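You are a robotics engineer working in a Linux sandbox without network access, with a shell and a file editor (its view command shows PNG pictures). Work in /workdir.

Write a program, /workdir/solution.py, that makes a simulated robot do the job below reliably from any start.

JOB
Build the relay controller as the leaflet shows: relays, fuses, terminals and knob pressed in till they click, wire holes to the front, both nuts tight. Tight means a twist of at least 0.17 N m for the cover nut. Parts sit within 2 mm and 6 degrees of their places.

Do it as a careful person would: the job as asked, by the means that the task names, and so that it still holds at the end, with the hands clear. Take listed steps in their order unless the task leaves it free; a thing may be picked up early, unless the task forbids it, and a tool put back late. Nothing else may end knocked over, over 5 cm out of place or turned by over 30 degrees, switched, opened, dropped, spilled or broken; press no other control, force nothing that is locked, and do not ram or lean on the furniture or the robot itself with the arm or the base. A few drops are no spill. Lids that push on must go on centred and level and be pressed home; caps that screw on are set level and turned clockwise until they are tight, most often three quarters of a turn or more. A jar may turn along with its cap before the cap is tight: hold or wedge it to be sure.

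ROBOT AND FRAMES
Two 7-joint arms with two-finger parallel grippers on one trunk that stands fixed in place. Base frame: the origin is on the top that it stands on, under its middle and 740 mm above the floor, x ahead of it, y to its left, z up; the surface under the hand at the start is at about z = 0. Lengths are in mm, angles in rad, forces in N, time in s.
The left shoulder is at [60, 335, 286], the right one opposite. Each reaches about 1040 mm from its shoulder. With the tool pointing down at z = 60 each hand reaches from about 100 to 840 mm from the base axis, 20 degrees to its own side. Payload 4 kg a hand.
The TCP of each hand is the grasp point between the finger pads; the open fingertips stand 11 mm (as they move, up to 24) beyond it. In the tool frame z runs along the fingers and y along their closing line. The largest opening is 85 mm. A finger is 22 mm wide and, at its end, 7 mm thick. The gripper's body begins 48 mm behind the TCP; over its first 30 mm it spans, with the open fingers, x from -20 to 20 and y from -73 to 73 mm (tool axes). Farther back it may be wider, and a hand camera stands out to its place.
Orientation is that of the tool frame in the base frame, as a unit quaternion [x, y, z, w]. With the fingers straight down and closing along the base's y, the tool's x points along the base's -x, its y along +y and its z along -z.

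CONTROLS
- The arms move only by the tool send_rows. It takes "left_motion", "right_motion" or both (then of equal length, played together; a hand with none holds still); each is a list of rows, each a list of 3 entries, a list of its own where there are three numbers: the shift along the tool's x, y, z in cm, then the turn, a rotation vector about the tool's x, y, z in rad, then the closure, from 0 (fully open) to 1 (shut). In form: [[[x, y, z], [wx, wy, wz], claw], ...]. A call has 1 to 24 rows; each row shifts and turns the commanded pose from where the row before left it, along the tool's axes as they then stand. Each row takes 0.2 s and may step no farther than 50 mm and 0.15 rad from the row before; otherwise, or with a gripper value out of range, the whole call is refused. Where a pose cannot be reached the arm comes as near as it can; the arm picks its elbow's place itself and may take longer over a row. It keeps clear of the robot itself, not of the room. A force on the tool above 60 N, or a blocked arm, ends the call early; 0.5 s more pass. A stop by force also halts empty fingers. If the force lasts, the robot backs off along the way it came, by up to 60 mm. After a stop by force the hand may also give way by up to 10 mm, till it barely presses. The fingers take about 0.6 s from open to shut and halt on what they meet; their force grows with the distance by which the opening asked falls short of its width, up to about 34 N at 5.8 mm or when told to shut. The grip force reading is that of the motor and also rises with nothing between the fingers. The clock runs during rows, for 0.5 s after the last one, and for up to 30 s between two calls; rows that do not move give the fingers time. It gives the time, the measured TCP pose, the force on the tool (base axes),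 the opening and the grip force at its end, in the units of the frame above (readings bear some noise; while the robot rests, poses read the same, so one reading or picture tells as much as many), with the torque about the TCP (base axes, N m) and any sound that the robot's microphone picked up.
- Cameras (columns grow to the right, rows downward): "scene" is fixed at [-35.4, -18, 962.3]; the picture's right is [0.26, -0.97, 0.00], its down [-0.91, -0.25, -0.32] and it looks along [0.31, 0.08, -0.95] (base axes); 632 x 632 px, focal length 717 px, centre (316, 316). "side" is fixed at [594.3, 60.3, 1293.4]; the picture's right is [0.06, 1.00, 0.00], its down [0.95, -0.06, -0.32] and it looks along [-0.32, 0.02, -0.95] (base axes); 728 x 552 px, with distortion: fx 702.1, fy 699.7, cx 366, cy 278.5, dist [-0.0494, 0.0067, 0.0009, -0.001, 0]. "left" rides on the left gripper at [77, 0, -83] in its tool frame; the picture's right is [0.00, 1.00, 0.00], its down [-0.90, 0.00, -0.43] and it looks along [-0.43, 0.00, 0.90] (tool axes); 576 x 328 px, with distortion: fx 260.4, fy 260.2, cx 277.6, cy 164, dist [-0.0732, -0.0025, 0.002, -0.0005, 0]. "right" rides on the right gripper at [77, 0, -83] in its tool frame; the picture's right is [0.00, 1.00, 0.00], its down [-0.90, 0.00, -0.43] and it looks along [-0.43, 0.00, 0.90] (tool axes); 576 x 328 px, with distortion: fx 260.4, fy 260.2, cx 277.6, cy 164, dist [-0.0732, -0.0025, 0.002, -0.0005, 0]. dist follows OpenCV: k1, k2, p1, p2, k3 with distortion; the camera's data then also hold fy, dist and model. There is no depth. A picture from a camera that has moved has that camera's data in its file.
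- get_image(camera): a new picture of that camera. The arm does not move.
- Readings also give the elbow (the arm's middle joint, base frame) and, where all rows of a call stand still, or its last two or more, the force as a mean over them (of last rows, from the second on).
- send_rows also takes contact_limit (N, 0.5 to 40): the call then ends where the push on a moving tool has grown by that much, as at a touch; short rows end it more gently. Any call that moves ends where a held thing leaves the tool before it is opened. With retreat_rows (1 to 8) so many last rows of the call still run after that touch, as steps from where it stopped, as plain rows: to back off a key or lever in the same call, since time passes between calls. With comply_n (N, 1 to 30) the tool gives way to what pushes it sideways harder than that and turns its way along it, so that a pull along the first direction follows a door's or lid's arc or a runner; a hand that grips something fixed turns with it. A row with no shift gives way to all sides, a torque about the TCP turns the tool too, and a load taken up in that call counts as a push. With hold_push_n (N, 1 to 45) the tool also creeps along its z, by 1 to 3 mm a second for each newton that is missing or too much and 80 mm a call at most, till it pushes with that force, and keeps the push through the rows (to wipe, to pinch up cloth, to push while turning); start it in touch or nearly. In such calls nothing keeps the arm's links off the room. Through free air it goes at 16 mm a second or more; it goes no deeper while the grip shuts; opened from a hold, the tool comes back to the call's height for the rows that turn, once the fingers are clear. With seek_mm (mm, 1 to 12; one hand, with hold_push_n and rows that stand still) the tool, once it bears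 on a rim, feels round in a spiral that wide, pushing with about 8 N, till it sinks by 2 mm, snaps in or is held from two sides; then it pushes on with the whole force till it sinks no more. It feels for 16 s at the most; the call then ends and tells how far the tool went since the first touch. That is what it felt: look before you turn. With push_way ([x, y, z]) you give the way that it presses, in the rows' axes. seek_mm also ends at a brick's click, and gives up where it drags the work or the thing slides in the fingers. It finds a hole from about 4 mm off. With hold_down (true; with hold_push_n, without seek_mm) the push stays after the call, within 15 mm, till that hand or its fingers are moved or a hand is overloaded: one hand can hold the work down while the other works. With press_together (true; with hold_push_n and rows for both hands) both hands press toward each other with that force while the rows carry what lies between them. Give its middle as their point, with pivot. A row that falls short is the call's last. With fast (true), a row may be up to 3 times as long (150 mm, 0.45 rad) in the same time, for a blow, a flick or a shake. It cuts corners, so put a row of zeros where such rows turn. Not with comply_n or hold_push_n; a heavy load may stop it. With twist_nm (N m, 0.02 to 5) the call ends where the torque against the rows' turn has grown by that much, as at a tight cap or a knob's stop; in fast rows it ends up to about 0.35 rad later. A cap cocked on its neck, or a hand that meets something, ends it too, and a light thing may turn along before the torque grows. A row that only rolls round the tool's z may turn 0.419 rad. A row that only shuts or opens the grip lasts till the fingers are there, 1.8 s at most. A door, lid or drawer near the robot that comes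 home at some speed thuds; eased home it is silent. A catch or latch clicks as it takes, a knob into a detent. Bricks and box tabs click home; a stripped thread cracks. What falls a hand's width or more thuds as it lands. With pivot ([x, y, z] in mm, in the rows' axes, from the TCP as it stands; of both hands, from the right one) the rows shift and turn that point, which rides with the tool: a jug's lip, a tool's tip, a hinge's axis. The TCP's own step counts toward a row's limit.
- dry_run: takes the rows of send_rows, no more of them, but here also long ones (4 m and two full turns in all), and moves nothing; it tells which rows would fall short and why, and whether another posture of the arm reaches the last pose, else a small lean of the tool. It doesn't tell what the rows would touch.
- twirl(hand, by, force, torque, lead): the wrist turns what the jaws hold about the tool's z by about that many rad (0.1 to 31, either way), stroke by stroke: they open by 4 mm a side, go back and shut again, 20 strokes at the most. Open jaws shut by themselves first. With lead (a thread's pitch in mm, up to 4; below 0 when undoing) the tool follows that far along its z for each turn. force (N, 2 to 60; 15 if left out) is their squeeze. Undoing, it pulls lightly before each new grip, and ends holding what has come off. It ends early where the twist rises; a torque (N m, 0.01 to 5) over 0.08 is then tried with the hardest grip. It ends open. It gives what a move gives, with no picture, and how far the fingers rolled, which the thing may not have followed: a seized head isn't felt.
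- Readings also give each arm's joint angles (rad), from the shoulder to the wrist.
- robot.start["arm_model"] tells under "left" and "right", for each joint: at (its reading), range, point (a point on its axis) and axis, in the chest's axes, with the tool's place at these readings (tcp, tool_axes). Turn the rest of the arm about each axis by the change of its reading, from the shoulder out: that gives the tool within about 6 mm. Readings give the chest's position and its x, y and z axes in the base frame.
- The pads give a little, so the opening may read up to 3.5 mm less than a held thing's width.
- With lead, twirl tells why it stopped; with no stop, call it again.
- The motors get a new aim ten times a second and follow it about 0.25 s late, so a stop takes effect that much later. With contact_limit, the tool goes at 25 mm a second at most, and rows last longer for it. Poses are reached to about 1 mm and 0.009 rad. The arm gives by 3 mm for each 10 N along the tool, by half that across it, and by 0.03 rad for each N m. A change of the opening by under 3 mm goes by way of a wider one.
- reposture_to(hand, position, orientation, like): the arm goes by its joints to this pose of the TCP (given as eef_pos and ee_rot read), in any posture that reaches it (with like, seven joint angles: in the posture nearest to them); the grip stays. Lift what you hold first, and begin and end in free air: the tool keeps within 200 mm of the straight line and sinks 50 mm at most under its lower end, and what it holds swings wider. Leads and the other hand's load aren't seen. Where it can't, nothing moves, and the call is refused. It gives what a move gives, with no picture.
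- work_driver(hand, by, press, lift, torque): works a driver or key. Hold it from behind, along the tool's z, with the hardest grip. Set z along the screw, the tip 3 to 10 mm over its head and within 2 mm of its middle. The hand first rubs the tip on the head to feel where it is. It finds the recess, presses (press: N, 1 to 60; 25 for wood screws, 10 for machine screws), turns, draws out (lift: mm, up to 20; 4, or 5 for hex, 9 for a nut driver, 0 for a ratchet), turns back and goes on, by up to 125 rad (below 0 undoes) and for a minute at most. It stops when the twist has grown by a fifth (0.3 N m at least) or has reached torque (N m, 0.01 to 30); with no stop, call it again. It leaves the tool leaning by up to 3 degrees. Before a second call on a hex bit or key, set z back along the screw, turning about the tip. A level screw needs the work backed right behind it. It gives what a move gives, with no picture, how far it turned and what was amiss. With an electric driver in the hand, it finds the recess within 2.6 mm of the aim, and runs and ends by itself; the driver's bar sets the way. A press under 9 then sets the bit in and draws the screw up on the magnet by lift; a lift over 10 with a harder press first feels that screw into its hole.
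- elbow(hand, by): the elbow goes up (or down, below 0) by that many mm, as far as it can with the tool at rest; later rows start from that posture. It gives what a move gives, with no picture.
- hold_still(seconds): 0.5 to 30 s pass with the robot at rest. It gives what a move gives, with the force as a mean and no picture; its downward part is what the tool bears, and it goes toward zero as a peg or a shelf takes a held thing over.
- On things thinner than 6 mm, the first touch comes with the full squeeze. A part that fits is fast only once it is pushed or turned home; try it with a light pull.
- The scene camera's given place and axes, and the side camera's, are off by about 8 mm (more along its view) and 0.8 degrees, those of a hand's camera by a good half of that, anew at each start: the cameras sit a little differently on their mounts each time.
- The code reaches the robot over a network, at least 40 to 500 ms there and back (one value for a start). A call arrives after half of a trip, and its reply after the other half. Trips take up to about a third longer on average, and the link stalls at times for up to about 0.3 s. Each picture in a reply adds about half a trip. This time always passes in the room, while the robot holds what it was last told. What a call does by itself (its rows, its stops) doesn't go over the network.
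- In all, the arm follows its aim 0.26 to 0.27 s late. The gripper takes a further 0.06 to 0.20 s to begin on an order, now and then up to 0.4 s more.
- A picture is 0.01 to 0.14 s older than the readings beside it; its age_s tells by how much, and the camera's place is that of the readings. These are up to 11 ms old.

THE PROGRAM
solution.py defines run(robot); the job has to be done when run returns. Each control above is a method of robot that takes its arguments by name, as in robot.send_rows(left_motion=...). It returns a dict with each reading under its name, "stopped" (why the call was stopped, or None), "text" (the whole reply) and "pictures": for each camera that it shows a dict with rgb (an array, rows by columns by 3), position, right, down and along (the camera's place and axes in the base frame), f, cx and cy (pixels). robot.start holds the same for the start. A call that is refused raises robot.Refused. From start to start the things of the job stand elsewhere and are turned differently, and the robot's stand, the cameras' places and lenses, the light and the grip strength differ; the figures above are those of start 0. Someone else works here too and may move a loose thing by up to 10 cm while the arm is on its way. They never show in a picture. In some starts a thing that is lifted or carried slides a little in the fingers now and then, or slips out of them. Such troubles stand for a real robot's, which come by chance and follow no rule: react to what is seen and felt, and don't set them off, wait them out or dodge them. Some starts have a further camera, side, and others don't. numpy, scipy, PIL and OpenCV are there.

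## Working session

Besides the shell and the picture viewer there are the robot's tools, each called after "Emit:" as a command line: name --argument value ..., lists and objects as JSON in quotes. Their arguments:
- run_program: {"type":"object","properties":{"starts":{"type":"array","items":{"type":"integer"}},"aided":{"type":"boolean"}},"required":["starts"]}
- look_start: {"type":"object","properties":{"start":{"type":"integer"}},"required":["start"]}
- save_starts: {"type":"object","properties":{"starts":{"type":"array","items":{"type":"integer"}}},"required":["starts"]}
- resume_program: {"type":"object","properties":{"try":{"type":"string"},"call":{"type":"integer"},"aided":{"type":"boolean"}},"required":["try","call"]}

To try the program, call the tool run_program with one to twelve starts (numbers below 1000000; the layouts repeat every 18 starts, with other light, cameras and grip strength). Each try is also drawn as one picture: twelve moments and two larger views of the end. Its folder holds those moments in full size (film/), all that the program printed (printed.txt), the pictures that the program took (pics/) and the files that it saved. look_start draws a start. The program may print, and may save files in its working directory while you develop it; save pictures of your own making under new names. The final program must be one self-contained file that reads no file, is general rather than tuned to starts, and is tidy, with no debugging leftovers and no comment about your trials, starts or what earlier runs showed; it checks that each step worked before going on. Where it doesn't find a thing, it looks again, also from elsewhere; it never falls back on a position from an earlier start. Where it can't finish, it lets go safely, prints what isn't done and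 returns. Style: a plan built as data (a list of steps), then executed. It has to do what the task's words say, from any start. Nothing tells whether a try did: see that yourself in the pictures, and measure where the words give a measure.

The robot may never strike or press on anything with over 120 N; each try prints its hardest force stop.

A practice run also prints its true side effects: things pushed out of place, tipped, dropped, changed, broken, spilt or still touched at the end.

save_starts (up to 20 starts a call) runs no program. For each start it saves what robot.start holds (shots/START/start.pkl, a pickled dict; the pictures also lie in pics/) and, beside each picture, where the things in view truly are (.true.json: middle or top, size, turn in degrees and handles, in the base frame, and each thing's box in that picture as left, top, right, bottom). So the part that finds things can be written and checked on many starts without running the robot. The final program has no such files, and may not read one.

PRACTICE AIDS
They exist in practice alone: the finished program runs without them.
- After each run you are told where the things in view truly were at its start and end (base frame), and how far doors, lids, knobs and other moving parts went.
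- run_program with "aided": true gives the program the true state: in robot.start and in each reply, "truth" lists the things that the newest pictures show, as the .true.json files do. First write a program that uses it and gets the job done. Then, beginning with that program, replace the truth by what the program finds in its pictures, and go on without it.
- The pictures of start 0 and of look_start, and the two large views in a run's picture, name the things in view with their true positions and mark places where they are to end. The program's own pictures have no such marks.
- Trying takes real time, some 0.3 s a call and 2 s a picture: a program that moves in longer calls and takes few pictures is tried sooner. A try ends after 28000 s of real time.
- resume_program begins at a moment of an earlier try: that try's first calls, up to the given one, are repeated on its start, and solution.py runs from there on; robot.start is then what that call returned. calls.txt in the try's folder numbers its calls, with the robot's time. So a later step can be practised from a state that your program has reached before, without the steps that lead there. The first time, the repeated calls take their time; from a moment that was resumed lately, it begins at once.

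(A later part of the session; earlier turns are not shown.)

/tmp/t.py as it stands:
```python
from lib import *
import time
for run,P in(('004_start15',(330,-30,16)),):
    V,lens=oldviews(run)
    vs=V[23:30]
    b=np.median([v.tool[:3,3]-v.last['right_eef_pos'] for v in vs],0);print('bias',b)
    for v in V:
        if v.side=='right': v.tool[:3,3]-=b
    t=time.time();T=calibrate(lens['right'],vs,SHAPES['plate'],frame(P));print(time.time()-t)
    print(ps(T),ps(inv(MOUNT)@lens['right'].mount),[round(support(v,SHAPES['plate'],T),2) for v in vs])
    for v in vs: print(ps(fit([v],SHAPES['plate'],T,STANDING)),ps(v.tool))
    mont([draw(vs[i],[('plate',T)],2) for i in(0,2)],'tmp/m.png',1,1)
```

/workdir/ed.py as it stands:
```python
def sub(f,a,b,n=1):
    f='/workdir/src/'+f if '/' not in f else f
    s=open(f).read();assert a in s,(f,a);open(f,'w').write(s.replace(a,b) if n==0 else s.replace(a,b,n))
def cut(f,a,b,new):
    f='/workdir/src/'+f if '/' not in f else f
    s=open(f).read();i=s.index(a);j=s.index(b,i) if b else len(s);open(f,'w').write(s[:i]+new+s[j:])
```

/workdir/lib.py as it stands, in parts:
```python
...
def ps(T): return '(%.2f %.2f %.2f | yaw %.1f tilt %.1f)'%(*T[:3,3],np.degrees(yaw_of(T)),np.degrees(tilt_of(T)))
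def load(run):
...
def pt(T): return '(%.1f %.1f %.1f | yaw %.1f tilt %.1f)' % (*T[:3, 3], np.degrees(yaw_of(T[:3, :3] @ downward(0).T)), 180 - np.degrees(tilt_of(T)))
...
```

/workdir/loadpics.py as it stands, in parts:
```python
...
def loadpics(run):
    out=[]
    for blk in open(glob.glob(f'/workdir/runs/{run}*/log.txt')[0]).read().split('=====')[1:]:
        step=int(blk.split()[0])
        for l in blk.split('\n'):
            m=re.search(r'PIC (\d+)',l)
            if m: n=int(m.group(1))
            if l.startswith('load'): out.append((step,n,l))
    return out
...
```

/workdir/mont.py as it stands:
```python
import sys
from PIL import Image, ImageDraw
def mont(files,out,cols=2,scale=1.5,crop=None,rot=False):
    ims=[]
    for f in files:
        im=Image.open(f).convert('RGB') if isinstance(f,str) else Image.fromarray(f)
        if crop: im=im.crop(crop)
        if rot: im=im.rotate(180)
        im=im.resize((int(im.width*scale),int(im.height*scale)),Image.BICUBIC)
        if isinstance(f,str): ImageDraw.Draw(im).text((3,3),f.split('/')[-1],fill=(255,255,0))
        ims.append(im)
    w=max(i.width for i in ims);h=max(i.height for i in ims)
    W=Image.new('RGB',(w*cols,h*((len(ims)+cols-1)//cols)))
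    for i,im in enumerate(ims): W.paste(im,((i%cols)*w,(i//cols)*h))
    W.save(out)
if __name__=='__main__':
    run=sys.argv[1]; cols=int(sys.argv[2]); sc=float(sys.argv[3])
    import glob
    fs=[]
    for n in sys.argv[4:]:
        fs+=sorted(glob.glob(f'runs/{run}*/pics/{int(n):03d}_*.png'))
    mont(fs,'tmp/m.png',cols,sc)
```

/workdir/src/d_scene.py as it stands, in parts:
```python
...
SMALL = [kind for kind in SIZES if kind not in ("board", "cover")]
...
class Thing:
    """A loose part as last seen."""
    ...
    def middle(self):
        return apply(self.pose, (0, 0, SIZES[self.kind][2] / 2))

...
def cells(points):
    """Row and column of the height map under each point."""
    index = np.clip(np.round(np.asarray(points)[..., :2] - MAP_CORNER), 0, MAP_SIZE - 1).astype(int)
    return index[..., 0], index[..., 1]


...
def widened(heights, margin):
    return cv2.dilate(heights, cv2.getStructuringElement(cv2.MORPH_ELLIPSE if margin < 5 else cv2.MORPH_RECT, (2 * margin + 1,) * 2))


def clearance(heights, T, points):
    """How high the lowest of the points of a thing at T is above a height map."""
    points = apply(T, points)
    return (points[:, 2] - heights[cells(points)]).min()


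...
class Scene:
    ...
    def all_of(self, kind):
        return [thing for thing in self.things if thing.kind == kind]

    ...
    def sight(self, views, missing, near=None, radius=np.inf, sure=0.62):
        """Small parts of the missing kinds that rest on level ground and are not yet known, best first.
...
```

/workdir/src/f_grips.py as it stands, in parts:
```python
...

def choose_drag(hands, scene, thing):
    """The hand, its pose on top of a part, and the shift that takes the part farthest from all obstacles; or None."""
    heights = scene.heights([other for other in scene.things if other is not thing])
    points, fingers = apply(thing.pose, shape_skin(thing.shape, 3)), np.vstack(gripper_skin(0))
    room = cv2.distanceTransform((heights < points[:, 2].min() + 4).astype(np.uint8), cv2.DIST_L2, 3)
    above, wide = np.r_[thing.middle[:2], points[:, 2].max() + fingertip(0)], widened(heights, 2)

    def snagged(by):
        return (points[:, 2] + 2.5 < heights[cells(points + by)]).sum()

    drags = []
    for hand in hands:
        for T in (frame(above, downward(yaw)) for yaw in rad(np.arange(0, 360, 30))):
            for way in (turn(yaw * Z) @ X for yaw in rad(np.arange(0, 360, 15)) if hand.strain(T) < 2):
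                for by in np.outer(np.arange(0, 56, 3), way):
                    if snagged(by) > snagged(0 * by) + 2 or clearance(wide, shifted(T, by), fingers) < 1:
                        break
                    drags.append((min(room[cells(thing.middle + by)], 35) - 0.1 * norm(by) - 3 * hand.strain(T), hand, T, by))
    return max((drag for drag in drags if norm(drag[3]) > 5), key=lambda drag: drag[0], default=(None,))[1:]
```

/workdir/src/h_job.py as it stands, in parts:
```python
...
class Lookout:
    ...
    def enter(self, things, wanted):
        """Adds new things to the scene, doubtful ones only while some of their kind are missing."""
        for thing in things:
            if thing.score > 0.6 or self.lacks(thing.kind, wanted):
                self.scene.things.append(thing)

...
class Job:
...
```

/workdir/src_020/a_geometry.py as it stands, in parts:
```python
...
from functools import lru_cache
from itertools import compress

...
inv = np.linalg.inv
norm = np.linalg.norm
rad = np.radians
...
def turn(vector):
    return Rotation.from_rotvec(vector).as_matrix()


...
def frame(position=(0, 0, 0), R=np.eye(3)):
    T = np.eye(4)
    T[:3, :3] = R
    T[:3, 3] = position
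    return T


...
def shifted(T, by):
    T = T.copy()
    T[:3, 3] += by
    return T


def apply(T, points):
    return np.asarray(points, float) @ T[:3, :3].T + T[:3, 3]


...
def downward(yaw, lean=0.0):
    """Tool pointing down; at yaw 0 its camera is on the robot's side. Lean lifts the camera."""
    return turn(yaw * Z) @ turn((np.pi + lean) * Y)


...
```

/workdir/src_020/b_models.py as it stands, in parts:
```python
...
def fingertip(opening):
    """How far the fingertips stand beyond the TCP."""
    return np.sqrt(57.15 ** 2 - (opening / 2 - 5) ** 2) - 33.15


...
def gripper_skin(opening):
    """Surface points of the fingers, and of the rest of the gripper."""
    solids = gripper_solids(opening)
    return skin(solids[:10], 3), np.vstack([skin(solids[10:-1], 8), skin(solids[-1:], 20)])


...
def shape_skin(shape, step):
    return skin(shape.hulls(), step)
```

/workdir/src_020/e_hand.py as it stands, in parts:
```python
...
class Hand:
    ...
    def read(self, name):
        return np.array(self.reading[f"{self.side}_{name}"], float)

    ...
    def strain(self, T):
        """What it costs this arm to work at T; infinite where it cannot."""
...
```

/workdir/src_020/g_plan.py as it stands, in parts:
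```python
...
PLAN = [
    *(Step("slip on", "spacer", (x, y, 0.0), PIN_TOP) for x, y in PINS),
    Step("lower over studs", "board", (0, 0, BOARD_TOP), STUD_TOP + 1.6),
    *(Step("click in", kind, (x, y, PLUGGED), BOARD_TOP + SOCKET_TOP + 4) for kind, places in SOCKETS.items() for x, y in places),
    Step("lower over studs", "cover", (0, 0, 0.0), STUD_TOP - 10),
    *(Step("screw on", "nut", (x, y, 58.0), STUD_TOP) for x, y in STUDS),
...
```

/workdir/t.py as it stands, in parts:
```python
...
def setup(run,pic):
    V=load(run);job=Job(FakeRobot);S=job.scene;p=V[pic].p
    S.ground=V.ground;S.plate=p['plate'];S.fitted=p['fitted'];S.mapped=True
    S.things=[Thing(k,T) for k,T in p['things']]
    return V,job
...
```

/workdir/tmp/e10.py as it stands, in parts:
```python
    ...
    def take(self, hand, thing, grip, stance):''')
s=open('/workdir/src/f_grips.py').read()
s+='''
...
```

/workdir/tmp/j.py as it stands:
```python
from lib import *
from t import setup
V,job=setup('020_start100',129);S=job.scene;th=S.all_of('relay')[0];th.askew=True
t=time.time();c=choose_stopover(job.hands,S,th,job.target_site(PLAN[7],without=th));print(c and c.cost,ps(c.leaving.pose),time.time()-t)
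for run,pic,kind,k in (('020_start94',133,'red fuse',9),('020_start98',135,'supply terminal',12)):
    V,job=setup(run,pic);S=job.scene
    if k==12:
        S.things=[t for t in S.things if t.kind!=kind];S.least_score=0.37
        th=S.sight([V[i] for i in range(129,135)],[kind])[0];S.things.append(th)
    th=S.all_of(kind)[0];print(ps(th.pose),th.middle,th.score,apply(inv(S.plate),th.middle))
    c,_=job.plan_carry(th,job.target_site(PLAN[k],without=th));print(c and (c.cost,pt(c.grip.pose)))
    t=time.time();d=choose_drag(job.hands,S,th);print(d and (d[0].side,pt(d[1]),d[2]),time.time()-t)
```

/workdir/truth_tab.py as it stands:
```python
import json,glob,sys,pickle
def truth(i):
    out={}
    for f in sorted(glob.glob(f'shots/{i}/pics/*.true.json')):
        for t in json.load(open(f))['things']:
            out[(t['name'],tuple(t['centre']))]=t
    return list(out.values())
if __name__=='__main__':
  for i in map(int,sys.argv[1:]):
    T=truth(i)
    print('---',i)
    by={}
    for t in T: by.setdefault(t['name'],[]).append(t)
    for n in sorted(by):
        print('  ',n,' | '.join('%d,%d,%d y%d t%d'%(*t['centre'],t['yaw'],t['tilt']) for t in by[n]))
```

```bash
cd /workdir; cat src/e_hand.py src/x_debug.py main_dev.py main_drop.py lib.py t.py
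```

```text
# ---------------------------------------------------------------- arms

SHOULDER = np.array([60.0, 330.0, 286.0])
UPPER_ARM, FOREARM, WRIST_TO_TCP = 420.8, 314.3, 309.5
JOINT_LOW = np.array([-3.05, -2.19, -3.05, 0.25, -3.05, -2.04, -3.05])
JOINT_HIGH = np.array([3.05, 2.19, 3.05, 2.53, 3.05, 2.04, 3.05])
MIRROR = np.diag([1.0, -1.0, 1.0, 1.0])
STILL = [0.0, 0.0, 0.0]
OPEN = 85.0
CRUISE = 100.0  # nothing loose stands higher than this


def posture(side, T, swivel=0.25):
    """Joint angles that reach T with the elbow up and a little outward; None if out of reach."""
    if side == "right":
        T = MIRROR @ T @ MIRROR
    reach = T[:3, 3] - WRIST_TO_TCP * T[:3, 2] - SHOULDER
    d = norm(reach)
    if not 120 < d < UPPER_ARM + FOREARM - 1:
        return None
    along = (UPPER_ARM ** 2 - FOREARM ** 2 + d * d) / (2 * d)
    u = reach / d
    out = turn(-swivel * u) @ unit(Z - u[2] * u)
    upper = (along * u + np.sqrt(UPPER_ARM ** 2 - along ** 2) * out) / UPPER_ARM
    fore = (reach - UPPER_ARM * upper) / FOREARM
    hinge = unit(np.cross(upper, fore))
    A = np.column_stack([np.cross(hinge, upper), hinge, upper])
    B = np.column_stack([np.cross(hinge, fore), hinge, fore]).T @ T[:3, :3]
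    s = 1 if A[2, 0] < 0 else -1
    return np.array([-np.arctan2(s * A[1, 2], s * A[0, 2]), s * np.arccos(A[2, 2]),
                     np.arctan2(s * A[2, 1], -s * A[2, 0]), np.arccos(upper @ fore),
                     np.arctan2(B[1, 2], B[0, 2]), np.arccos(np.clip(B[2, 2], -1, 1)),
                     np.arctan2(-B[2, 1], B[2, 0])])


def joint_room(angles):
    """How far (rad) the arm is from a joint limit or a stretched wrist; below 0 if it cannot get there."""
    if angles is None:
        return -1.0
    room = np.minimum(angles - JOINT_LOW, JOINT_HIGH - angles)[3:]
    return min(room[0], room[1] - 1.0, room[2], room[3] - 0.15, angles[5] - 0.3)


class Hand:
    """One arm with its gripper and camera. Its load is a Thing whose pose is in the tool frame."""

    def __init__(self, robot, side, scene):
        self.robot, self.side, self.scene = robot, side, scene
        self.outward = 1 if side == "left" else -1
        self.at_ease = frame((330, 600 * self.outward, 300), downward(np.pi / 2 * self.outward))
        self.lens, self.offsets = Lens(), []
        self.strains, self.shunned = {}, []
        self.sounds = ""
        self.reading = robot.start
        self.aim = self.pose
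        self.claw = 0.0
        self.load, self.held_width, self.origin = None, 0.0, None
        self.other = None
        self.parked = False

    def read(self, name):
        return np.array(self.reading[f"{self.side}_{name}"], float)

    @property
    def pose(self):
        return frame(self.read("eef_pos"), Rotation.from_quat(self.read("ee_rot")).as_matrix())

    @property
    def width(self):
        return float(self.read("grip_width"))

    def look(self):
        view = View(self.robot.get_image(camera=self.side)["pictures"][self.side], self.lens, self.width)
        self.offsets.append(self.pose[:3, 3] - view.tool[:3, 3])
        self.lens.offset = np.median(self.offsets, 0)
        keep(self, view)  # DBG
        return view

    def command(self, control, **arguments):
        try:
            self.reading = getattr(self.robot, control)(**arguments)
        except self.robot.Refused as refusal:
            raise Blocked(f"the {self.side} arm refuses: {refusal}") from None
        self.sounds += " ".join(line for line in self.reading["text"].splitlines() if line.startswith("heard"))
        sent(self, control, arguments)  # DBG

    def send(self, rows, **options):
        self.command("send_rows", **{f"{self.side}_motion": rows}, **options)

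    def follow(self, poses, **options):
        """Sends the tool through these poses; False if it was stopped or fell short."""
        rows = []
        for T in poses:
            step = inv(self.aim) @ T
            rows.append([(step[:3, 3] / 10).tolist(), turn_vector(step).tolist(), self.claw])
            self.aim = T
        for i in range(0, len(rows), 24):
            self.send(rows[i:i + 24], **options)
            if self.reading["stopped"] or "out of reach" in self.reading["text"]:
                self.aim = self.pose
                return False
        return True

    def move(self, T, pace=30.0, **options):
        return self.follow(between(self.aim, T, pace), **options)

    def shift(self, by, pace=30.0, **options):
        return self.move(shifted(self.aim, by), pace, **options)

    def settle(self, T, within, points=((0, 0, 0),)):
        """Corrects the aim until these points of the tool frame are measured to be where T puts them."""
        for _ in range(4):
            misses = apply(T, points) - apply(self.pose, points)
            if norm(misses * (1, 1, 0.3), axis=1).max() < within:
                break
            spin = turn_vector(T @ inv(self.pose)) * (len(points) > 1)
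            about = frame(apply(self.aim, points).mean(0))
            if not self.move(about @ frame(0.7 * misses.mean(0), turn(0.7 * spin)) @ inv(about) @ self.aim):
                break

    def lower_to(self, z, force, pace=4.0):
        """Goes straight down to a height; False if it touched something first."""
        return self.shift((z - self.pose[2, 3]) * Z, pace, contact_limit=force)

    def open_to(self, width):
        self.claw = float(np.clip(1 - width / OPEN, 0, 1))
        self.send([[STILL, STILL, self.claw]])

    def strain(self, T):
        """What it costs this arm to work at T; infinite where it cannot."""
        key = np.round(T * (20, 20, 20, 0.1)).astype(int).tobytes()
        if key not in self.strains:
            room = min(joint_room(posture(self.side, shifted(T, up * Z))) for up in (0, max(40, 190 - T[2, 3])))
            across, wrist = max(0.0, -self.outward * T[1, 3]), T[:3, 3] - WRIST_TO_TCP * T[:3, 2]
            apart = min(norm(point[:2] - SHOULDER[:2] * (1, -self.outward)) for point in (wrist, T[:3, 3] - 50 * X))
            cost = 3 * max(0.0, 0.35 - room) + across / 250 + max(0.0, 200 - apart) / 40 + max(0.0, 130 - wrist[0]) / 60
            cost += sum(1.5 for S in self.shunned if norm((S - T)[:2, 3]) < 30 and gap(S, T)[1] < 0.3)
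            self.strains[key] = cost if room > 0.04 and apart > 135 and wrist[0] > 75 else np.inf
        return self.strains[key]

    def shun(self, T):
        """Notes that working at T has failed."""
        self.shunned.append(T)
        self.strains.clear()

    def body(self):
        """Surface points of the gripper and its load, in the tool frame."""
        load = [apply(self.load.pose, shape_skin(self.load.shape, 5))] if self.load else []
        return np.vstack([*gripper_skin(round(self.width)), *gripper_skin(round(OPEN * (1 - self.claw)))[:1], *load])

    def route(self, T):
        """Poses that lead up, across and down to T within the arm's range; None if none are found."""
        heights, body, start = widened(self.scene.heights(), 8), self.body(), self.aim
        spin = yaw_of(T[:3, :3] @ start[:3, :3].T)
        far = norm((T - start)[:2, 3]) > 90
        best, best_cost = None, np.inf
        for detour in (None, (330, 100 * self.outward), (380, 0), (420, 250 * self.outward)):
            for extra in (0, -np.sign(spin) * 2 * np.pi):
                line = [start] + between(start, T, 40, extra)
                if detour:
                    middle = line[len(line) // 2]
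                    middle = frame((*detour, middle[2, 3]), middle[:3, :3])
                    line = [start] + between(start, middle, 40) + between(middle, T, 40)
                height = max(P[2, 3] + max(18 - clearance(heights, P, body), far * (CRUISE - apply(P, body)[:, 2].min()))
                             for P in line)
                line = [shifted(P, max(0, height - P[2, 3]) * Z) for P in line]
                angles = [posture(self.side, P) for P in line]
                least = min(map(joint_room, angles[1:]))
                if least < min(0.0, joint_room(angles[0])) or any(q is None for q in angles):
                    continue
                if abs(np.diff([self.read("joint angles")] + angles, axis=0))[:, 6].max() > 2.5:
                    continue
                cost = len(line) + height / 20 + 100 * max(0, 0.1 - least)
                if cost < best_cost:
                    best, best_cost = between(start, line[0], 25) + line[1:] + between(line[-1], T, 25), cost
            if best and best_cost < 40:
                break
        return best

    def go(self, T):
        self.other.park()
        self.travel(T)

    def travel(self, T):
        """Takes the tool to T over all that stands in the way."""
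        self.parked = False
        self.aim = self.pose
        route = self.route(T)
        arrived = route and self.follow(route)
        self.check_load()
        if arrived:
            return
        try:
            if route and self.reading["stopped"]:
                raise Blocked(f"the {self.side} arm was stopped on its way")
            self.change_posture(T)
        except Blocked:
            self.shun(T)
            raise
        self.check_load()

    def change_posture(self, T):
        """Gets to T by way of a fresh posture, taken up high above the table."""
        self.move(frame((*self.aim[:2, 3], max(self.aim[2, 3], 320)), self.aim[:3, :3]))
        above = frame((*T[:2, 3], max(T[2, 3], 320)), T[:3, :3])
        like = posture(self.side, above, 0.0)
        self.command("reposture_to", hand=self.side, position=above[:3, 3].tolist(),
                     orientation=Rotation.from_matrix(T[:3, :3]).as_quat().tolist(),
                     **({} if like is None else {"like": like.tolist()}))
        self.aim = self.pose
        if not self.move(T):
            raise Blocked(f"the {self.side} arm does not get there")

    def check_load(self):
        """Notices when the load has left the fingers."""
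        if self.load and self.width < self.held_width - 3:
            kind = self.load.kind
            self.unload()
            raise Trouble(f"the {kind} has slipped out of the fingers")

    def unload(self):
        """Lets go of whatever is between the fingers, after lowering it onto what is below."""
        self.aim, self.load = self.pose, None
        self.open_to(0)
        if self.width > 1.5:
            self.lower_to(0, 3, 10)
            self.let_go(self.width + 8)

    def push(self, force, rows=5, **options):
        """Presses straight down with a force."""
        way = (-Z @ self.aim[:3, :3]).tolist()
        self.send([[STILL, STILL, self.claw]] * rows, hold_push_n=force, push_way=way, **options)
        self.aim = self.pose

    def lift(self):
        """Takes up a load that has just been gripped."""
        self.shift(25 * Z, 8)
        self.check_load()

    def let_go(self, opening):
        self.aim, self.load = self.pose, None
        self.open_to(opening)
        self.shift(45 * Z, 12)

    def park(self):
        if not self.parked:
            self.travel(self.at_ease)
            self.parked = True


import pickle, time
np.set_printoptions(precision=2, suppress=True, linewidth=200)
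LOGF, PICS, NCALL, T0 = [], [], [0], time.time()
def log(*a, **k):
    if not LOGF: LOGF.append(open('log.txt', 'w'))
    print(*a, file=LOGF[0], flush=True, **k)
def ps(T): return '(%.2f %.2f %.2f | yaw %.1f tilt %.1f)' % (*T[:3, 3], np.degrees(yaw_of(T)), np.degrees(tilt_of(T)))
def pt(T): return '(%.1f %.1f %.1f | yaw %.1f tilt %.1f)' % (*T[:3, 3], np.degrees(yaw_of(T[:3, :3] @ downward(0).T)), 180 - np.degrees(tilt_of(T)))
def extra(r):
    return ' / '.join(x for x in r['text'].split('\n') if x and not x.startswith(('t:', 'left_', 'right_', 'chest', 'left joints', 'right joints')))
def sent(h, control, a):
    NCALL[0] += 1
    e = extra(h.reading).replace('; the commanded pose is now the measured one', '').replace("; the commanded pose now lies on the row's line, as far along as the tool got", '').replace('the force on the tool changed by as much as was asked', 'TOUCH')
    o = ' '.join('%s=%s' % kv for kv in a.items() if kv[0] in ('contact_limit', 'hold_push_n', 'seek_mm', 'by', 'twist_nm')).replace('contact_limit', 'cl').replace('hold_push_n', 'push')
    log('   #%d %s t%.0f %s %s' % (NCALL[0], h.side[0], h.reading['t'], 'n%d' % len(a[h.side + '_motion']) if control == 'send_rows' else control, pt(h.pose)), 'F', h.read('contact_force'), *(['M', h.read('moment')] if control == 'twirl' or 'twist_nm' in a else []), 'w%.1f' % h.width, o, e[:400])
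def keep(h, view):
    NCALL[0] += 1
    view.n = len(PICS)
    PICS.append(dict(side=h.side, rgb=cv2.imencode('.png', view.rgb.astype(np.uint8))[1], fitted=h.scene.fitted, tool=view.tool, focal=view.focal, centre=view.centre, warp=view.warp, opening=view.opening,
                     mount=h.lens.mount, offset=h.lens.offset, balance=h.lens.balance, load=h.load and (h.load.kind, h.load.pose), q=h.read('joint angles'),
                     things=[(t.kind, t.pose) for t in h.scene.things], plate=h.scene.plate))
    log('   #%d %s PIC %d' % (NCALL[0], h.side[0], view.n))
def dump(job):
    for p in PICS:
        if p['rgb'].ndim == 3: p['rgb'] = cv2.imencode('.png', p['rgb'])[1]
    pickle.dump(dict(pics=PICS, lenses={h.side: vars(h.lens) for h in job.hands}, ground=job.scene.ground.astype(np.float16)), open('pics.pkl', 'wb'))
import zlib, base64, traceback
def save_state(job, i):
    S = job.scene
    d = dict(i=i, ground=S.ground.astype(np.float16), things=[(t.kind, t.pose, t.score) for t in S.things], plate=S.plate, fitted=S.fitted,
             hands=[dict(lens=vars(h.lens), offsets=h.offsets, claw=h.claw, parked=h.parked, aim=h.aim) for h in job.hands])
    open('state_%02d.b64' % i, 'wb').write(base64.b64encode(zlib.compress(pickle.dumps(d))))
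    log('STATE', i, 'call', NCALL[0], 'real %.0f' % (time.time() - T0))
def load_state(job, text):
    d = pickle.loads(zlib.decompress(base64.b64decode(text))); S = job.scene
    S.ground, S.things, S.plate = d['ground'].astype(np.float32), [Thing(*t) for t in d['things']], d['plate']
    S.mapped = True; S.fitted = tuple((s.kind, s.place) for s in PLAN[:d['i']])
    for h, e in zip(job.hands, d['hands']):
        vars(h.lens).update(e.pop('lens')); vars(h).update(e)
    return d['i']

STATE = None
STOP = 99

def run(robot):
    job = Job(robot)
    try:
        first = load_state(job, STATE) if STATE else 0
        for i, step in list(enumerate(PLAN))[first:STOP]:
            if i: save_state(job, i)
            log('=====', i, step.kind, step.place)
            if not job.complete(PLAN[i:]):
                log('GIVEN UP', i); print('Not done from', i); break
        else: log('ALL DONE')
        job.withdraw()
    except Exception:
        log(traceback.format_exc())
    dump(job)

STATE = None
STOP = 99

NDROPS = 5
NAMES = {'controller board': 'board', 'controller cover': 'cover', 'cover nut': 'nut', 'plug-in relay': 'relay'}
ARMED, TRUE = [], {}
plain_follow = Hand.follow
def follow(self, poses, **options):
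    if ARMED and self.load:
        k = ARMED[0]; ARMED[0] -= len(poses)
        if k < len(poses):
            ARMED.clear()
            if k and not plain_follow(self, poses[:k], **options): return False
            log('  TEST DROP', self.load.kind, 'at', pt(self.pose))
            self.open_to(self.width + 8); self.open_to(0)
            return False
    return plain_follow(self, poses, **options)
Hand.follow = follow
class Watch:
    def __init__(s, robot): s.r, s.kind = robot, None
    def __getattr__(s, name): return getattr(s.r, name)
    def get_image(s, **a):
        r = s.r.get_image(**a)
        for t in r.get('truth') or []:
            key = (t['name'], *np.round(np.array(t['centre']) / 3), round(t['tilt'] / 10))
            if NAMES.get(t['name'], t['name']).endswith(s.kind) and key not in TRUE and t['centre'][2] < 100:
                TRUE[key] = 1; log('      truth', t['name'], t['centre'], t['yaw'], t['tilt'])
        return r

def run(robot):
    rng = np.random.default_rng(int(robot.start['left_eef_pos'][0] * 10)); drops = dict(zip(rng.permutation(17)[:NDROPS].tolist(), rng.integers(2, 26, NDROPS).tolist())); log('DROPS', drops)
    robot = Watch(robot)
    job = Job(robot)
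    try:
        first = load_state(job, STATE) if STATE else 0
        for i, step in list(enumerate(PLAN))[first:STOP]:
            if i: save_state(job, i)
            log('=====', i, step.kind, step.place)
            robot.kind = step.kind; ARMED[:] = [drops[i]] if i in drops else []
            if not job.complete(PLAN[i:]):
                log('GIVEN UP', i); print('Not done', i)
                if i < 5 or i == 13: break
        else: log('REACHED END')
        job.withdraw()
    except Exception:
        log(traceback.format_exc())
    dump(job)
import os,glob,pickle,sys
os.environ['OMP_NUM_THREADS']='1';os.environ['OPENBLAS_NUM_THREADS']='1'
for f in sorted(glob.glob('/workdir/src/[a-t]_*.py')): exec(compile(open(f).read(),f,'exec'))
from mont import mont
from truth_tab import truth
cv2.setNumThreads(1)
np.set_printoptions(precision=2,suppress=True,linewidth=200)
def draw(v,items,scale=3,around=None,half=50):
    im=cv2.resize(v.rgb.astype(np.uint8),None,fx=scale,fy=scale,interpolation=cv2.INTER_CUBIC)
    for sh,T in items:
        if isinstance(sh,str): sh=SHAPES[sh]
        for p in v.edges_of(sh,T)[1]: cv2.circle(im,tuple(np.round(((p+.5)*scale-.5)*16).astype(int).tolist()),12,(255,255,0),-1,cv2.LINE_AA,4)
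    if around is not None:
        u,w=(v.project(np.array(around,float))*scale).astype(int);h=half*scale
        im=np.pad(im,((h,h),(h,h),(0,0)));u=np.clip(u,0,576*scale);w=np.clip(w,0,328*scale);im=im[w:w+2*h,u:u+2*h]
    return np.ascontiguousarray(im)
def oldviews(run):
    L=pickle.load(open(f'/workdir/runs/{run}/log.pkl','rb'));lens={'left':Lens(),'right':Lens()};V=[]
    for e in L:
        if e[0]=='truth': continue
        tag,sd,r,last=e
        v=View(r['pictures'][sd],lens[sd],last[sd+'_grip_width']);v.side=sd;v.tag=tag;v.last=last;V.append(v)
    return V,lens
def ps(T): return '(%.2f %.2f %.2f | yaw %.1f tilt %.1f)'%(*T[:3,3],np.degrees(yaw_of(T)),np.degrees(tilt_of(T)))
def load(run):
    d=pickle.load(open(sorted(glob.glob(f'/workdir/runs/{run}*/pics.pkl'))[0],'rb'));lens={}
    for sd,L in d['lenses'].items(): lens[sd]=Lens();vars(lens[sd]).update(L)
    class Lazy(dict):
        def __missing__(s,i):
            p=d['pics'][i];C=p['tool']@MOUNT
            v=View(dict(rgb=cv2.imdecode(p['rgb'],1),position=C[:3,3],right=C[:3,0],down=C[:3,1],along=C[:3,2],f=p['focal'][0],fy=p['focal'][1],cx=p['centre'][0],cy=p['centre'][1],dist=p['warp']),lens[p['side']],p['opening'])
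            v.side=p['side'];v.p=p;v.n=i;s[i]=v;return v
    V=Lazy();V.n=len(d['pics']);V.ground=d['ground'].astype(np.float32)
    return V
import zlib,base64,time
def pt(T): return '(%.1f %.1f %.1f | yaw %.1f tilt %.1f)' % (*T[:3, 3], np.degrees(yaw_of(T[:3, :3] @ downward(0).T)), 180 - np.degrees(tilt_of(T)))
class FakeRobot: start=pickle.load(open('/workdir/shots/0/start.pkl','rb'))
def log(*a,**k): print(*a,**k)
def state(run,i=0,step=None):
    job=Job(FakeRobot);d=pickle.loads(zlib.decompress(base64.b64decode(open(sorted(glob.glob(f'/workdir/runs/{run}*/state_{i:02d}.b64'))[0]).read())));S=job.scene
    S.ground,S.things,S.plate=d['ground'].astype(np.float32),[Thing(*t) for t in d['things']],d['plate']
    S.mapped=True;S.fitted=tuple((s.kind,s.place) for s in PLAN[:i if step is None else step])
    return job
from lib import *
from multiprocessing import Pool
def setup(run,pic):
    V=load(run);job=Job(FakeRobot);S=job.scene;p=V[pic].p
    S.ground=V.ground;S.plate=p['plate'];S.fitted=p['fitted'];S.mapped=True
    S.things=[Thing(k,T) for k,T in p['things']]
    return V,job
def f(a):
    run,pics,kind=a
    V,job=setup(run,pics[0]);t=time.time()
    th=job.scene.all_of(kind)
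    if not th: return print(a,'none known')
    th=min(th,key=lambda t:norm((t.middle-V[pics[-1]].tool[:3,3])[:2]))
    try: n=job.lookout.find_again(job.hands[0],th,[V[i] for i in pics])
    except Trouble as e: print(a,e)
    print(a,'was',ps(th.pose),'%.0fs'%(time.time()-t),flush=True)
if __name__=='__main__':
    Pool(2).map(f,[('016_start59',p,'blue fuse') for p in ((105,106),(131,132),(157,158),(183,184))]+[('016_start54',(125,126),'nut')],1)
```

```bash
cd /workdir; cat tmp/v.py; cd tmp; time python3 j.py; python3 v.py 3 45 4 020_start94:129,130,131,132,133,134:$(python3 - <<'E'
from lib import *
from t import setup
V,job=setup('020_start94',133);print(','.join('%.0f'%x for x in job.scene.all_of('red fuse')[0].middle))
E
)
```

```text
from lib import *
# v.py out cols half scale  run:pics:x,y,z ...
cols,half,scale=int(sys.argv[1]),int(sys.argv[2]),int(sys.argv[3]);ims=[]
for a in sys.argv[4:]:
    run,pics,p=a.split(':');V=load(run);p=list(map(float,p.split(',')))
    for i in pics.split(','):
        for j in (range(int(i.split('-')[0]),int(i.split('-')[1])+1) if '-' in i else [int(i)]):
            im=draw(V[j],[],scale,p,half);cv2.putText(im,str(j),(3,14),0,.5,(255,255,0),1);ims.append(im)
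mont(ims,'tmp/m.png',cols,1)
1.3668882639123103 (361.00 220.00 13.00 | yaw 15.0 tilt 0.0) 15.598677635192871
(356.56 12.44 31.95 | yaw 28.0 tilt 85.4) [345.18   7.36  32.95] 1.0 [ 15.26 -62.65  17.21]
None
() 0.27170515060424805Traceback (most recent call last):
  File "/workdir/tmp/j.py", line 9, in <module>
    th=S.sight([V[i] for i in range(129,135)],[kind])[0];S.things.append(th)
       ~~~~~~~~~~~~~~~~~~~~~~~~~~~~~~~~~~~~~~~~~~~~~~^^^
IndexError: list index out of range

real	0m44.276s
user	0m43.261s
sys	0m0.940s
Traceback (most recent call last):
  File "/workdir/tmp/v.py", line 9, in <module>
    mont(ims,'tmp/m.png',cols,1)
    ~~~~^^^^^^^^^^^^^^^^^^^^^^^^
  File "/workdir/mont.py", line 15, in mont
    W.save(out)
    ~~~~~~^^^^^
FileNotFoundError: [Errno 2] No such file or directory: 'tmp/m.png'
```

```bash
cd /workdir; python3 tmp/v.py 3 45 4 020_start94:129,130,131,132,133,134:345,7,33
```

```text
(no output)
```

View /workdir/tmp/m.png

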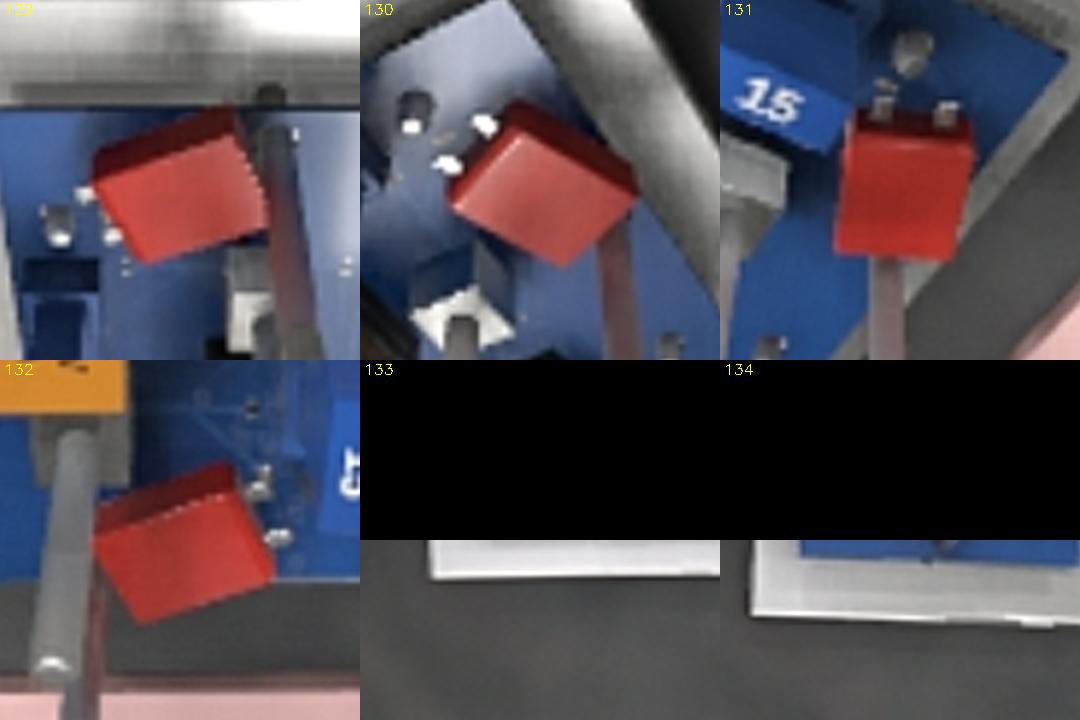

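```bash
cd /workdir; cat res.sh show.sh ed.py; ./show.sh 020_start94 9 200 | grep -v '^seen' | cut -c1-220 | head -80
```

```text
#!/bin/bash
# res.sh RUN STEP [STOP]  -> builds a resuming solution.py, prints the call number
cd /workdir; d=$(ls -d runs/$1* | head -1)
python3 - <<PY
s=open('/workdir/main_dev.py').read().replace('STATE = None','STATE = %r'%open('$d/state_%02d.b64'%$2).read()).replace('STOP = 99','STOP = ${3:-99}')
open('/tmp/main_r.py','w').write(s)
PY
./build.sh /tmp/main_r.py; grep "^STATE $2 " $d/log.txt
#!/bin/bash
# show.sh RUN STEP [N] -> the step's log without moves; picture numbers folded
python3 - "$@" <<'PY'
import sys,glob,re
run,step=sys.argv[1],sys.argv[2];N=int(sys.argv[3]) if len(sys.argv)>3 else 45
blk=[b for b in open(glob.glob(f'/workdir/runs/{run}*/log.txt')[0]).read().split('===== ') if b.split()[0]==step][0]
kind=' '.join(blk.split('(')[0].split()[1:]);out=[];pics=[]
for l in blk.split('\n'):
    if 'PIC' in l: pics.append(l.split()[1]+l.split()[-1]);continue
    if l.startswith('   #') and not re.search('TOUCH|push=|twirl|heard|left the',l): continue
    if l.startswith('seen') and kind not in l or l.startswith('controller') or l.startswith('STATE'): continue
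    if pics: out.append('  pics '+(' '.join(pics) if len(pics)<5 else pics[0]+'..'+pics[-1]));pics=[]
    out.append(l[:190])
print('\n'.join(out[:N]))
PY
def sub(f,a,b,n=1):
    f='/workdir/src/'+f if '/' not in f else f
    s=open(f).read();assert a in s,(f,a);open(f,'w').write(s.replace(a,b) if n==0 else s.replace(a,b,n))
def cut(f,a,b,new):
    f='/workdir/src/'+f if '/' not in f else f
    s=open(f).read();i=s.index(a);j=s.index(b,i) if b else len(s);open(f,'w').write(s[:i]+new+s[j:])
9 red fuse (36, 0, 19.4)
carry True left 0.34 (-0.0 -0.0 40.5 | yaw 90.0 tilt 0.0) w9 c0.00 at (349.0 -84.4 54.5 | yaw 90.6 tilt 0.0) to (366.5 70.2 75.7 | yaw 89.6 tilt 0.0)
      truth red fuse [350.0, -85.0, 24.0] -90.0 0
  pics l80 l81
found red fuse 0.75 (349.93 -84.89 14.00 | yaw -0.1 tilt 0.0) moved [ 0.92 -0.51  0.  ] 
ways round red fuse 0.27 z[0. 0. 1.] x[ 1. -0.  0.] -0.39 z[-0. -0. -1.] x[ 1. -0.  0.]
carry True left 0.34 (-0.0 -0.0 40.5 | yaw 90.0 tilt 0.0) w9 c0.00 at (349.9 -84.9 54.5 | yaw 89.9 tilt 0.0) to (366.5 70.2 75.7 | yaw 89.6 tilt 0.0)
  TEST DROP red fuse at (359.6 9.0 141.1 | yaw 89.6 tilt 0.2)
TROUBLE red fuse the red fuse has slipped out of the fingers
      truth red fuse [347.0, 8.0, 34.0] -67.0 90
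  pics l82..l97
in place red fuse 6 None
  pics l98
TROUBLE red fuse no red fuse is in sight
  pics l99..r124
in place red fuse 6 None
search red fuse 128 0.52 (356.45 11.72 31.06 | yaw 20.5 tilt 83.3)
carry False left None at (344.8 7.3 32.5 | yaw 90.0 tilt 0.0) to None
  pics l125 l126
search red fuse 16 0.58 (356.56 12.44 31.95 | yaw 28.0 tilt 85.4)
found red fuse 0.58 (356.56 12.44 31.95 | yaw 28.0 tilt 85.4) moved [0.33 0.08 0.43] askew
ways round red fuse 0.07 z[-0.9 -0.4  0.1] x[0.  0.1 1. ] -0.40 z[ 0.9  0.4 -0.1] x[0.  0.1 1. ]
  pics l127..l132
ways round red fuse 0.77 z[-0.9 -0.4  0.1] x[0.  0.1 1. ] -1.48 z[ 0.9  0.4 -0.1] x[0.  0.1 1. ]
carry False left None at (345.2 7.4 32.9 | yaw 90.0 tilt 0.0) to None
TROUBLE red fuse no grip on the red fuse is free
  pics l133..l148
in place red fuse 6 None
TROUBLE red fuse no red fuse is in sight
  pics l149..r174
in place red fuse 6 None
search red fuse 128 0.51 (356.32 11.50 30.29 | yaw 20.6 tilt 82.0)
carry False left None at (344.8 7.1 32.0 | yaw 90.0 tilt 0.0) to None
  pics l175 l176
search red fuse 16 0.55 (356.50 12.24 32.30 | yaw 28.2 tilt 83.6)
found red fuse 0.55 (356.50 12.24 32.30 | yaw 28.2 tilt 83.6) moved [ 0.48 -0.07  1.69] askew
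ways round red fuse 0.06 z[-0.9 -0.4  0.1] x[0.1 0.1 1. ] -0.15 z[ 0.9  0.4 -0.1] x[0.1 0.1 1. ]
  pics l177..l182
ways round red fuse 1.29 z[-0.9 -0.4  0.1] x[0.1 0.1 1. ] -1.14 z[ 0.9  0.4 -0.1] x[0.1 0.1 1. ]
carry False left None at (345.2 7.0 33.7 | yaw 90.0 tilt 0.0) to None
TROUBLE red fuse no grip on the red fuse is free
  pics l183..l198
in place red fuse 6 None
TROUBLE red fuse no red fuse is in sight
  pics l199..r224
in place red fuse 6 None
search red fuse 128 0.49 (356.41 11.78 30.54 | yaw 20.1 tilt 81.6)
carry False left None at (344.9 7.3 32.4 | yaw 90.0 tilt 0.0) to None
  pics l225 l226
search red fuse 16 0.57 (356.57 12.86 31.80 | yaw 27.6 tilt 86.8)
found red fuse 0.57 (356.57 12.86 31.80 | yaw 27.6 tilt 86.8) moved [0.28 0.49 0.14] askew
ways round red fuse 0.31 z[-0.9 -0.4  0.1] x[0.  0.1 1. ] -0.10 z[ 0.9  0.4 -0.1] x[0.  0.1 1. ]
  pics l227..l232
ways round red fuse 0.94 z[-0.9 -0.4  0.1] x[0.  0.1 1. ] -1.44 z[ 0.9  0.4 -0.1] x[0.  0.1 1. ]
carry False left None at (345.1 7.8 32.5 | yaw 90.0 tilt 0.0) to None
TROUBLE red fuse no grip on the red fuse is free
  pics l233..l248
in place red fuse 6 None
TROUBLE red fuse no red fuse is in sight
GIVEN UP 9
```

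```bash
cd /workdir; python3 - <<'E'
from ed import *
cut('f_grips.py','def choose_drag(',None,'''def choose_drag(hands, scene, thing):
    """The hand, its pose on top of a part, and the shift that takes the part farthest into the open; None if there is none."""
    heights = scene.heights([other for other in scene.things if other is not thing])
    points, gripper, wide = apply(thing.pose, shape_skin(thing.shape, 3)), np.vstack(gripper_skin(0)), widened(heights, 2)
    room = cv2.distanceTransform((heights < points[:, 2].min() + 4).astype(np.uint8), cv2.DIST_L2, 3)
    top, yaws = np.r_[thing.middle[:2], points[:, 2].max() + fingertip(0)], rad(np.arange(0, 360, 15))

    def snagged(by):
        return (points[:, 2] + 2.5 < heights[cells(points + by)]).sum()

    paths = [list(takewhile(lambda by: snagged(by) <= snagged(0 * X) + 2, np.outer(np.arange(0, 56, 3), turn(yaw * Z) @ X)))
             for yaw in yaws]
    for aside in (0, 4, 8):
        starts = [frame(top, downward(yaw)) @ frame(aside * turn(way * Z) @ X) for yaw in yaws for way in yaws[::3 if aside else 24]]
        drags = [(min(room[cells(thing.middle + by)], 35) - 0.1 * norm(by) - 3 * hand.strain(T), hand, T, by)
                 for hand in hands for T in starts if hand.strain(T) < 2 and clearance(wide, T, gripper) > 1 for path in paths
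                 for by in takewhile(lambda by: clearance(wide, shifted(T, by), gripper) > 1, path) if norm(by) > 5]
        if drags:
            return max(drags, key=lambda drag: drag[0])[1:]
    return None
''')
sub('a_geometry.py','import compress','import compress, takewhile')
E
cat > tmp/j.py <<'E'
from lib import *
from t import setup
for run,pic,kind,k in (('020_start94',133,'red fuse',9),):
    V,job=setup(run,pic);S=job.scene
    th=S.all_of(kind)[0];print(ps(th.pose),th.middle,th.score,apply(inv(S.plate),th.middle))
    t=time.time();d=choose_drag(job.hands,S,th);print(d and (d[0].side,pt(d[1]),d[2],inv(S.plate)[:3,:3]@d[2]),time.time()-t)
    H=S.heights([o for o in S.things if o is not th]);r,c=cells(th.middle);im=np.dstack([np.clip(H*3,0,255).astype(np.uint8)]*3)
    P=apply(th.pose,shape_skin(th.shape,3));im[cells(P)]=(255,0,0)
    if d: im[cells(P+d[2])]=(0,255,0);F=apply(d[1],gripper_skin(0)[0]);im[cells(F[F[:,2]<d[1][2,3]-20])]=(0,128,255)
    mont([np.ascontiguousarray(im[r-80:r+80,c-80:c+80][::-1,::-1])],'/workdir/tmp/m.png',1,5)
E
python3 tmp/j.py
```

```text
(356.56 12.44 31.95 | yaw 28.0 tilt 85.4) [345.18   7.36  32.95] 1.0 [ 15.26 -62.65  17.21]
None 1.007394790649414
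```

View /workdir/tmp/m.png

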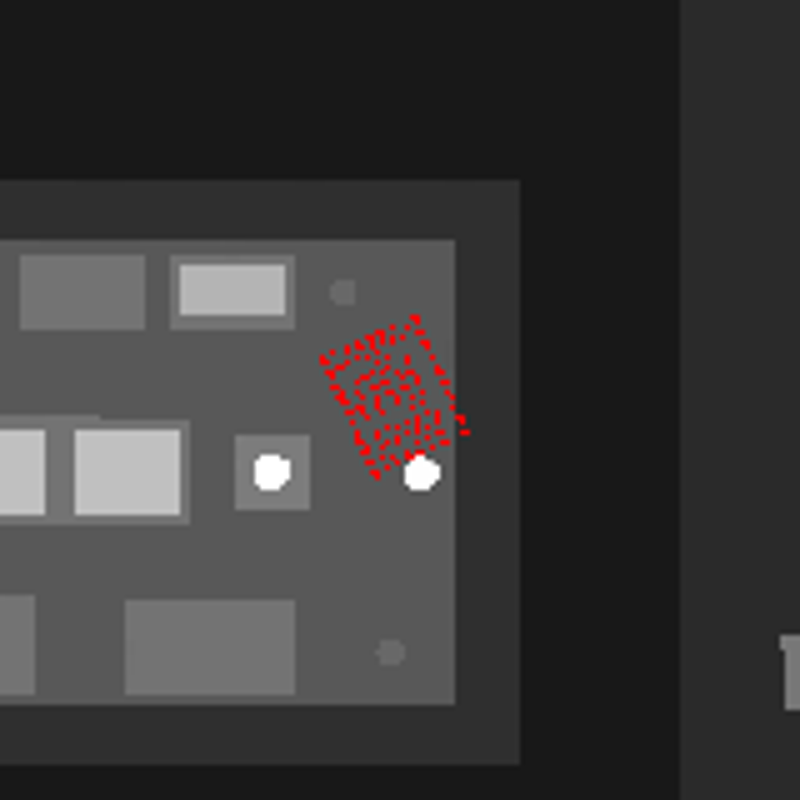

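```bash
cd /workdir; python3 - <<'E'
from ed import *
sub('f_grips.py','for aside in (0, 4, 8):','for aside in (0, 4, 8, 12):')
E
python3 tmp/j.py; grep -n "PIC 132\|PIC 133\|no grip" runs/020_start94*/log.txt | head
```

```text
(356.56 12.44 31.95 | yaw 28.0 tilt 85.4) [345.18   7.36  32.95] 1.0 [ 15.26 -62.65  17.21]
('left', '(357.2 7.4 62.9 | yaw 0.0 tilt 0.0)', array([ 16.5 , -28.58,   0.  ]), array([ 16.61, -28.51,   0.  ])) 1.5262815952301025
674:   #450 l PIC 132
677:TROUBLE red fuse no grip on the red fuse is free
680:   #453 l PIC 133
817:TROUBLE red fuse no grip on the red fuse is free
954:TROUBLE red fuse no grip on the red fuse is free
```

View /workdir/tmp/m.png

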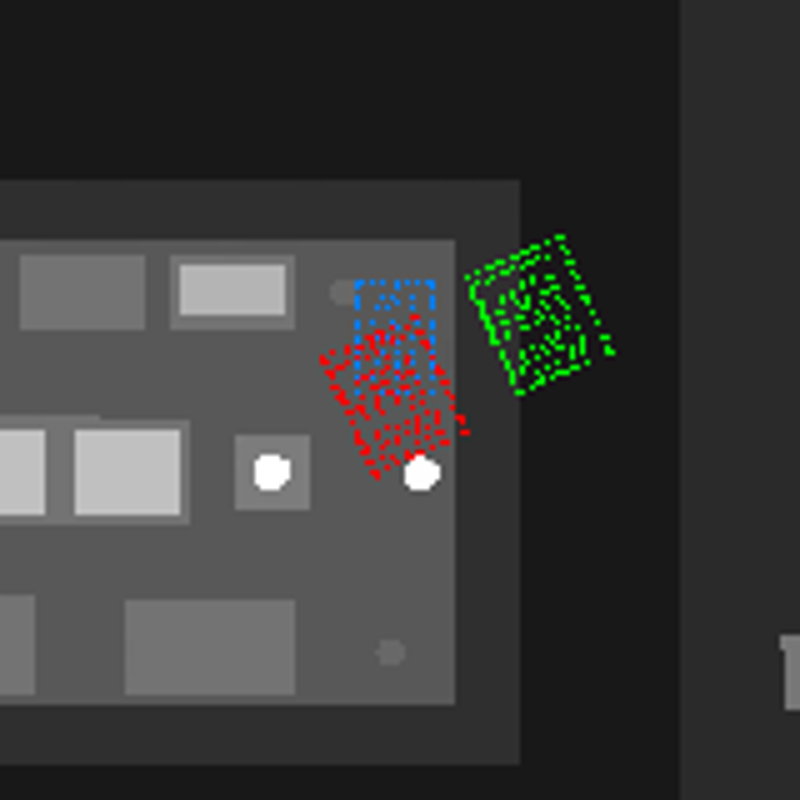

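```bash
cd /workdir; cat > tmp/first.py <<'E'
from lib import *
from multiprocessing import Pool
import re
def log(*a,**k): pass
def f(run):
    V=load(run);L=open(glob.glob(f'/workdir/runs/{run}*/log.txt')[0]).read()
    n=int(re.findall(r'PIC (\d+)',L[:L.index('\nseen')])[-1])+1
    job=Job(FakeRobot);S=job.scene;p=V[n].p
    S.ground=V.ground;S.plate=p['plate'];S.mapped=True
    old=[Thing(k,T) for k,T in p['things']];S.things=[t for t in old if t.kind not in SMALL]
    t=time.time();small=[s.kind for s in PLAN if s.kind in SMALL]
    job.lookout.enter(S.sight([V[i] for i in range(n)],small),small)
    out=[]
    for th in S.things:
        if th.kind in SMALL:
            d=min([norm(o.middle-th.middle) for o in old if o.kind==th.kind]+[999]);out.append('%s %.2f%s'%(th.kind[:3],th.score,'' if d<2 else '(!%.0f)'%d))
    print(run,n,len(S.things),len(old),'%.0fs'%(time.time()-t),' '.join(sorted(out)),flush=True)
if __name__=='__main__':
    runs=[os.path.basename(d) for a in sys.argv[1:] for d in sorted(glob.glob(f'/workdir/runs/{a}_*'))if os.path.exists(d+'/pics.pkl')]
    Pool(2).map(f,runs,1)
E
time python3 tmp/first.py 020 019
```

```text
020_start100 22 17 17 31s blu 0.63 gre 0.68 gre 0.68 kno 0.66 nut 0.76 nut 0.82 red 0.78 rel 0.73 rel 0.73 rel 0.87 spa 0.58 spa 0.74 spa 0.78 spa 0.81 sup 0.64
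020_start102 22 17 17 45s blu 0.64 gre 0.63 gre 0.67 kno 0.62 nut 0.76 nut 0.79 red 0.74 rel 0.69 rel 0.81 rel 0.83 spa 0.69 spa 0.72 spa 0.74 spa 0.75 sup 0.58
020_start104 22 17 17 62s blu 0.61 gre 0.65 gre 0.71 kno 0.51 nut 0.80 nut 0.82 red 0.72 rel 0.73 rel 0.77 rel 0.80 spa 0.65 spa 0.69 spa 0.74 spa 0.82 sup 0.56
020_start106 22 17 17 101s blu 0.70 gre 0.65 gre 0.70 kno 0.58 nut 0.73 nut 0.80 red 0.75 rel 0.70 rel 0.72 rel 0.72 spa 0.51 spa 0.71 spa 0.72 spa 0.75 sup 0.61
020_start107 22 17 17 95s blu 0.61 gre 0.65 gre 0.65 kno 0.59 nut 0.77 nut 0.84 red 0.75 rel 0.63 rel 0.80 rel 0.81 spa 0.62 spa 0.65 spa 0.73 spa 0.74 sup 0.57
020_start93 22 16 16 96s blu 0.56 gre 0.58 gre 0.64 nut 0.78 nut 0.80 red 0.75 rel 0.64 rel 0.69 rel 0.75 spa 0.58 spa 0.68 spa 0.68 spa 0.72 sup 0.55
020_start94 22 17 17 92s blu 0.56 gre 0.61 gre 0.73 kno 0.59 nut 0.76 nut 0.84 red 0.75 rel 0.70 rel 0.72 rel 0.85 spa 0.59 spa 0.69 spa 0.77 spa 0.78 sup 0.59
020_start98 22 17 17 93s blu 0.63 gre 0.61 gre 0.71 kno 0.60 nut 0.76 nut 0.79 red 0.72 rel 0.67 rel 0.78 rel 0.79 spa 0.66 spa 0.70 spa 0.78 spa 0.78 sup 0.57
020_start95 22 16 16 135s blu 0.59 gre 0.61 gre 0.67 nut 0.80 nut 0.83 red 0.75 rel 0.63 rel 0.70 rel 0.72 spa 0.65 spa 0.67 spa 0.71 spa 0.72 sup 0.53
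019_start72 22 17 17 34s blu 0.53 gre 0.63 gre 0.71 kno 0.66 nut 0.68 nut 0.81 red 0.76 rel 0.70 rel 0.74 rel 0.86 spa 0.58 spa 0.69 spa 0.76 spa 0.79 sup 0.66
019_start73 22 17 17 40s blu 0.59 gre 0.64 gre 0.66 kno 0.59 nut 0.81 nut 0.82 red 0.72 rel 0.70 rel 0.76 rel 0.83 spa 0.62 spa 0.66 spa 0.72 spa 0.75 sup 0.63
020_start99 22 17 17 86s blu 0.63 gre 0.60 gre 0.69 kno 0.59 nut 0.80 nut 0.82 red 0.74 rel 0.72 rel 0.78 rel 0.78 spa 0.63 spa 0.65 spa 0.71 spa 0.77 sup 0.58
019_start74 22 17 17 100s blu 0.60 gre 0.59 gre 0.69 kno 0.58 nut 0.76 nut 0.82 red 0.75 rel 0.71 rel 0.79 rel 0.79 spa 0.64 spa 0.68 spa 0.70 spa 0.75 sup 0.58
019_start76 22 17 16 104s blu 0.42 gre 0.52 gre 0.59 kno 0.47(!999) nut 0.71 nut 0.84 red 0.75 rel 0.59 rel 0.69 rel 0.69 spa 0.60 spa 0.60 spa 0.60 spa 0.63 sup 0.49
Still running in the background as job /tmp/bash_jobs.1000/33dc92925358 (pid 895).
```

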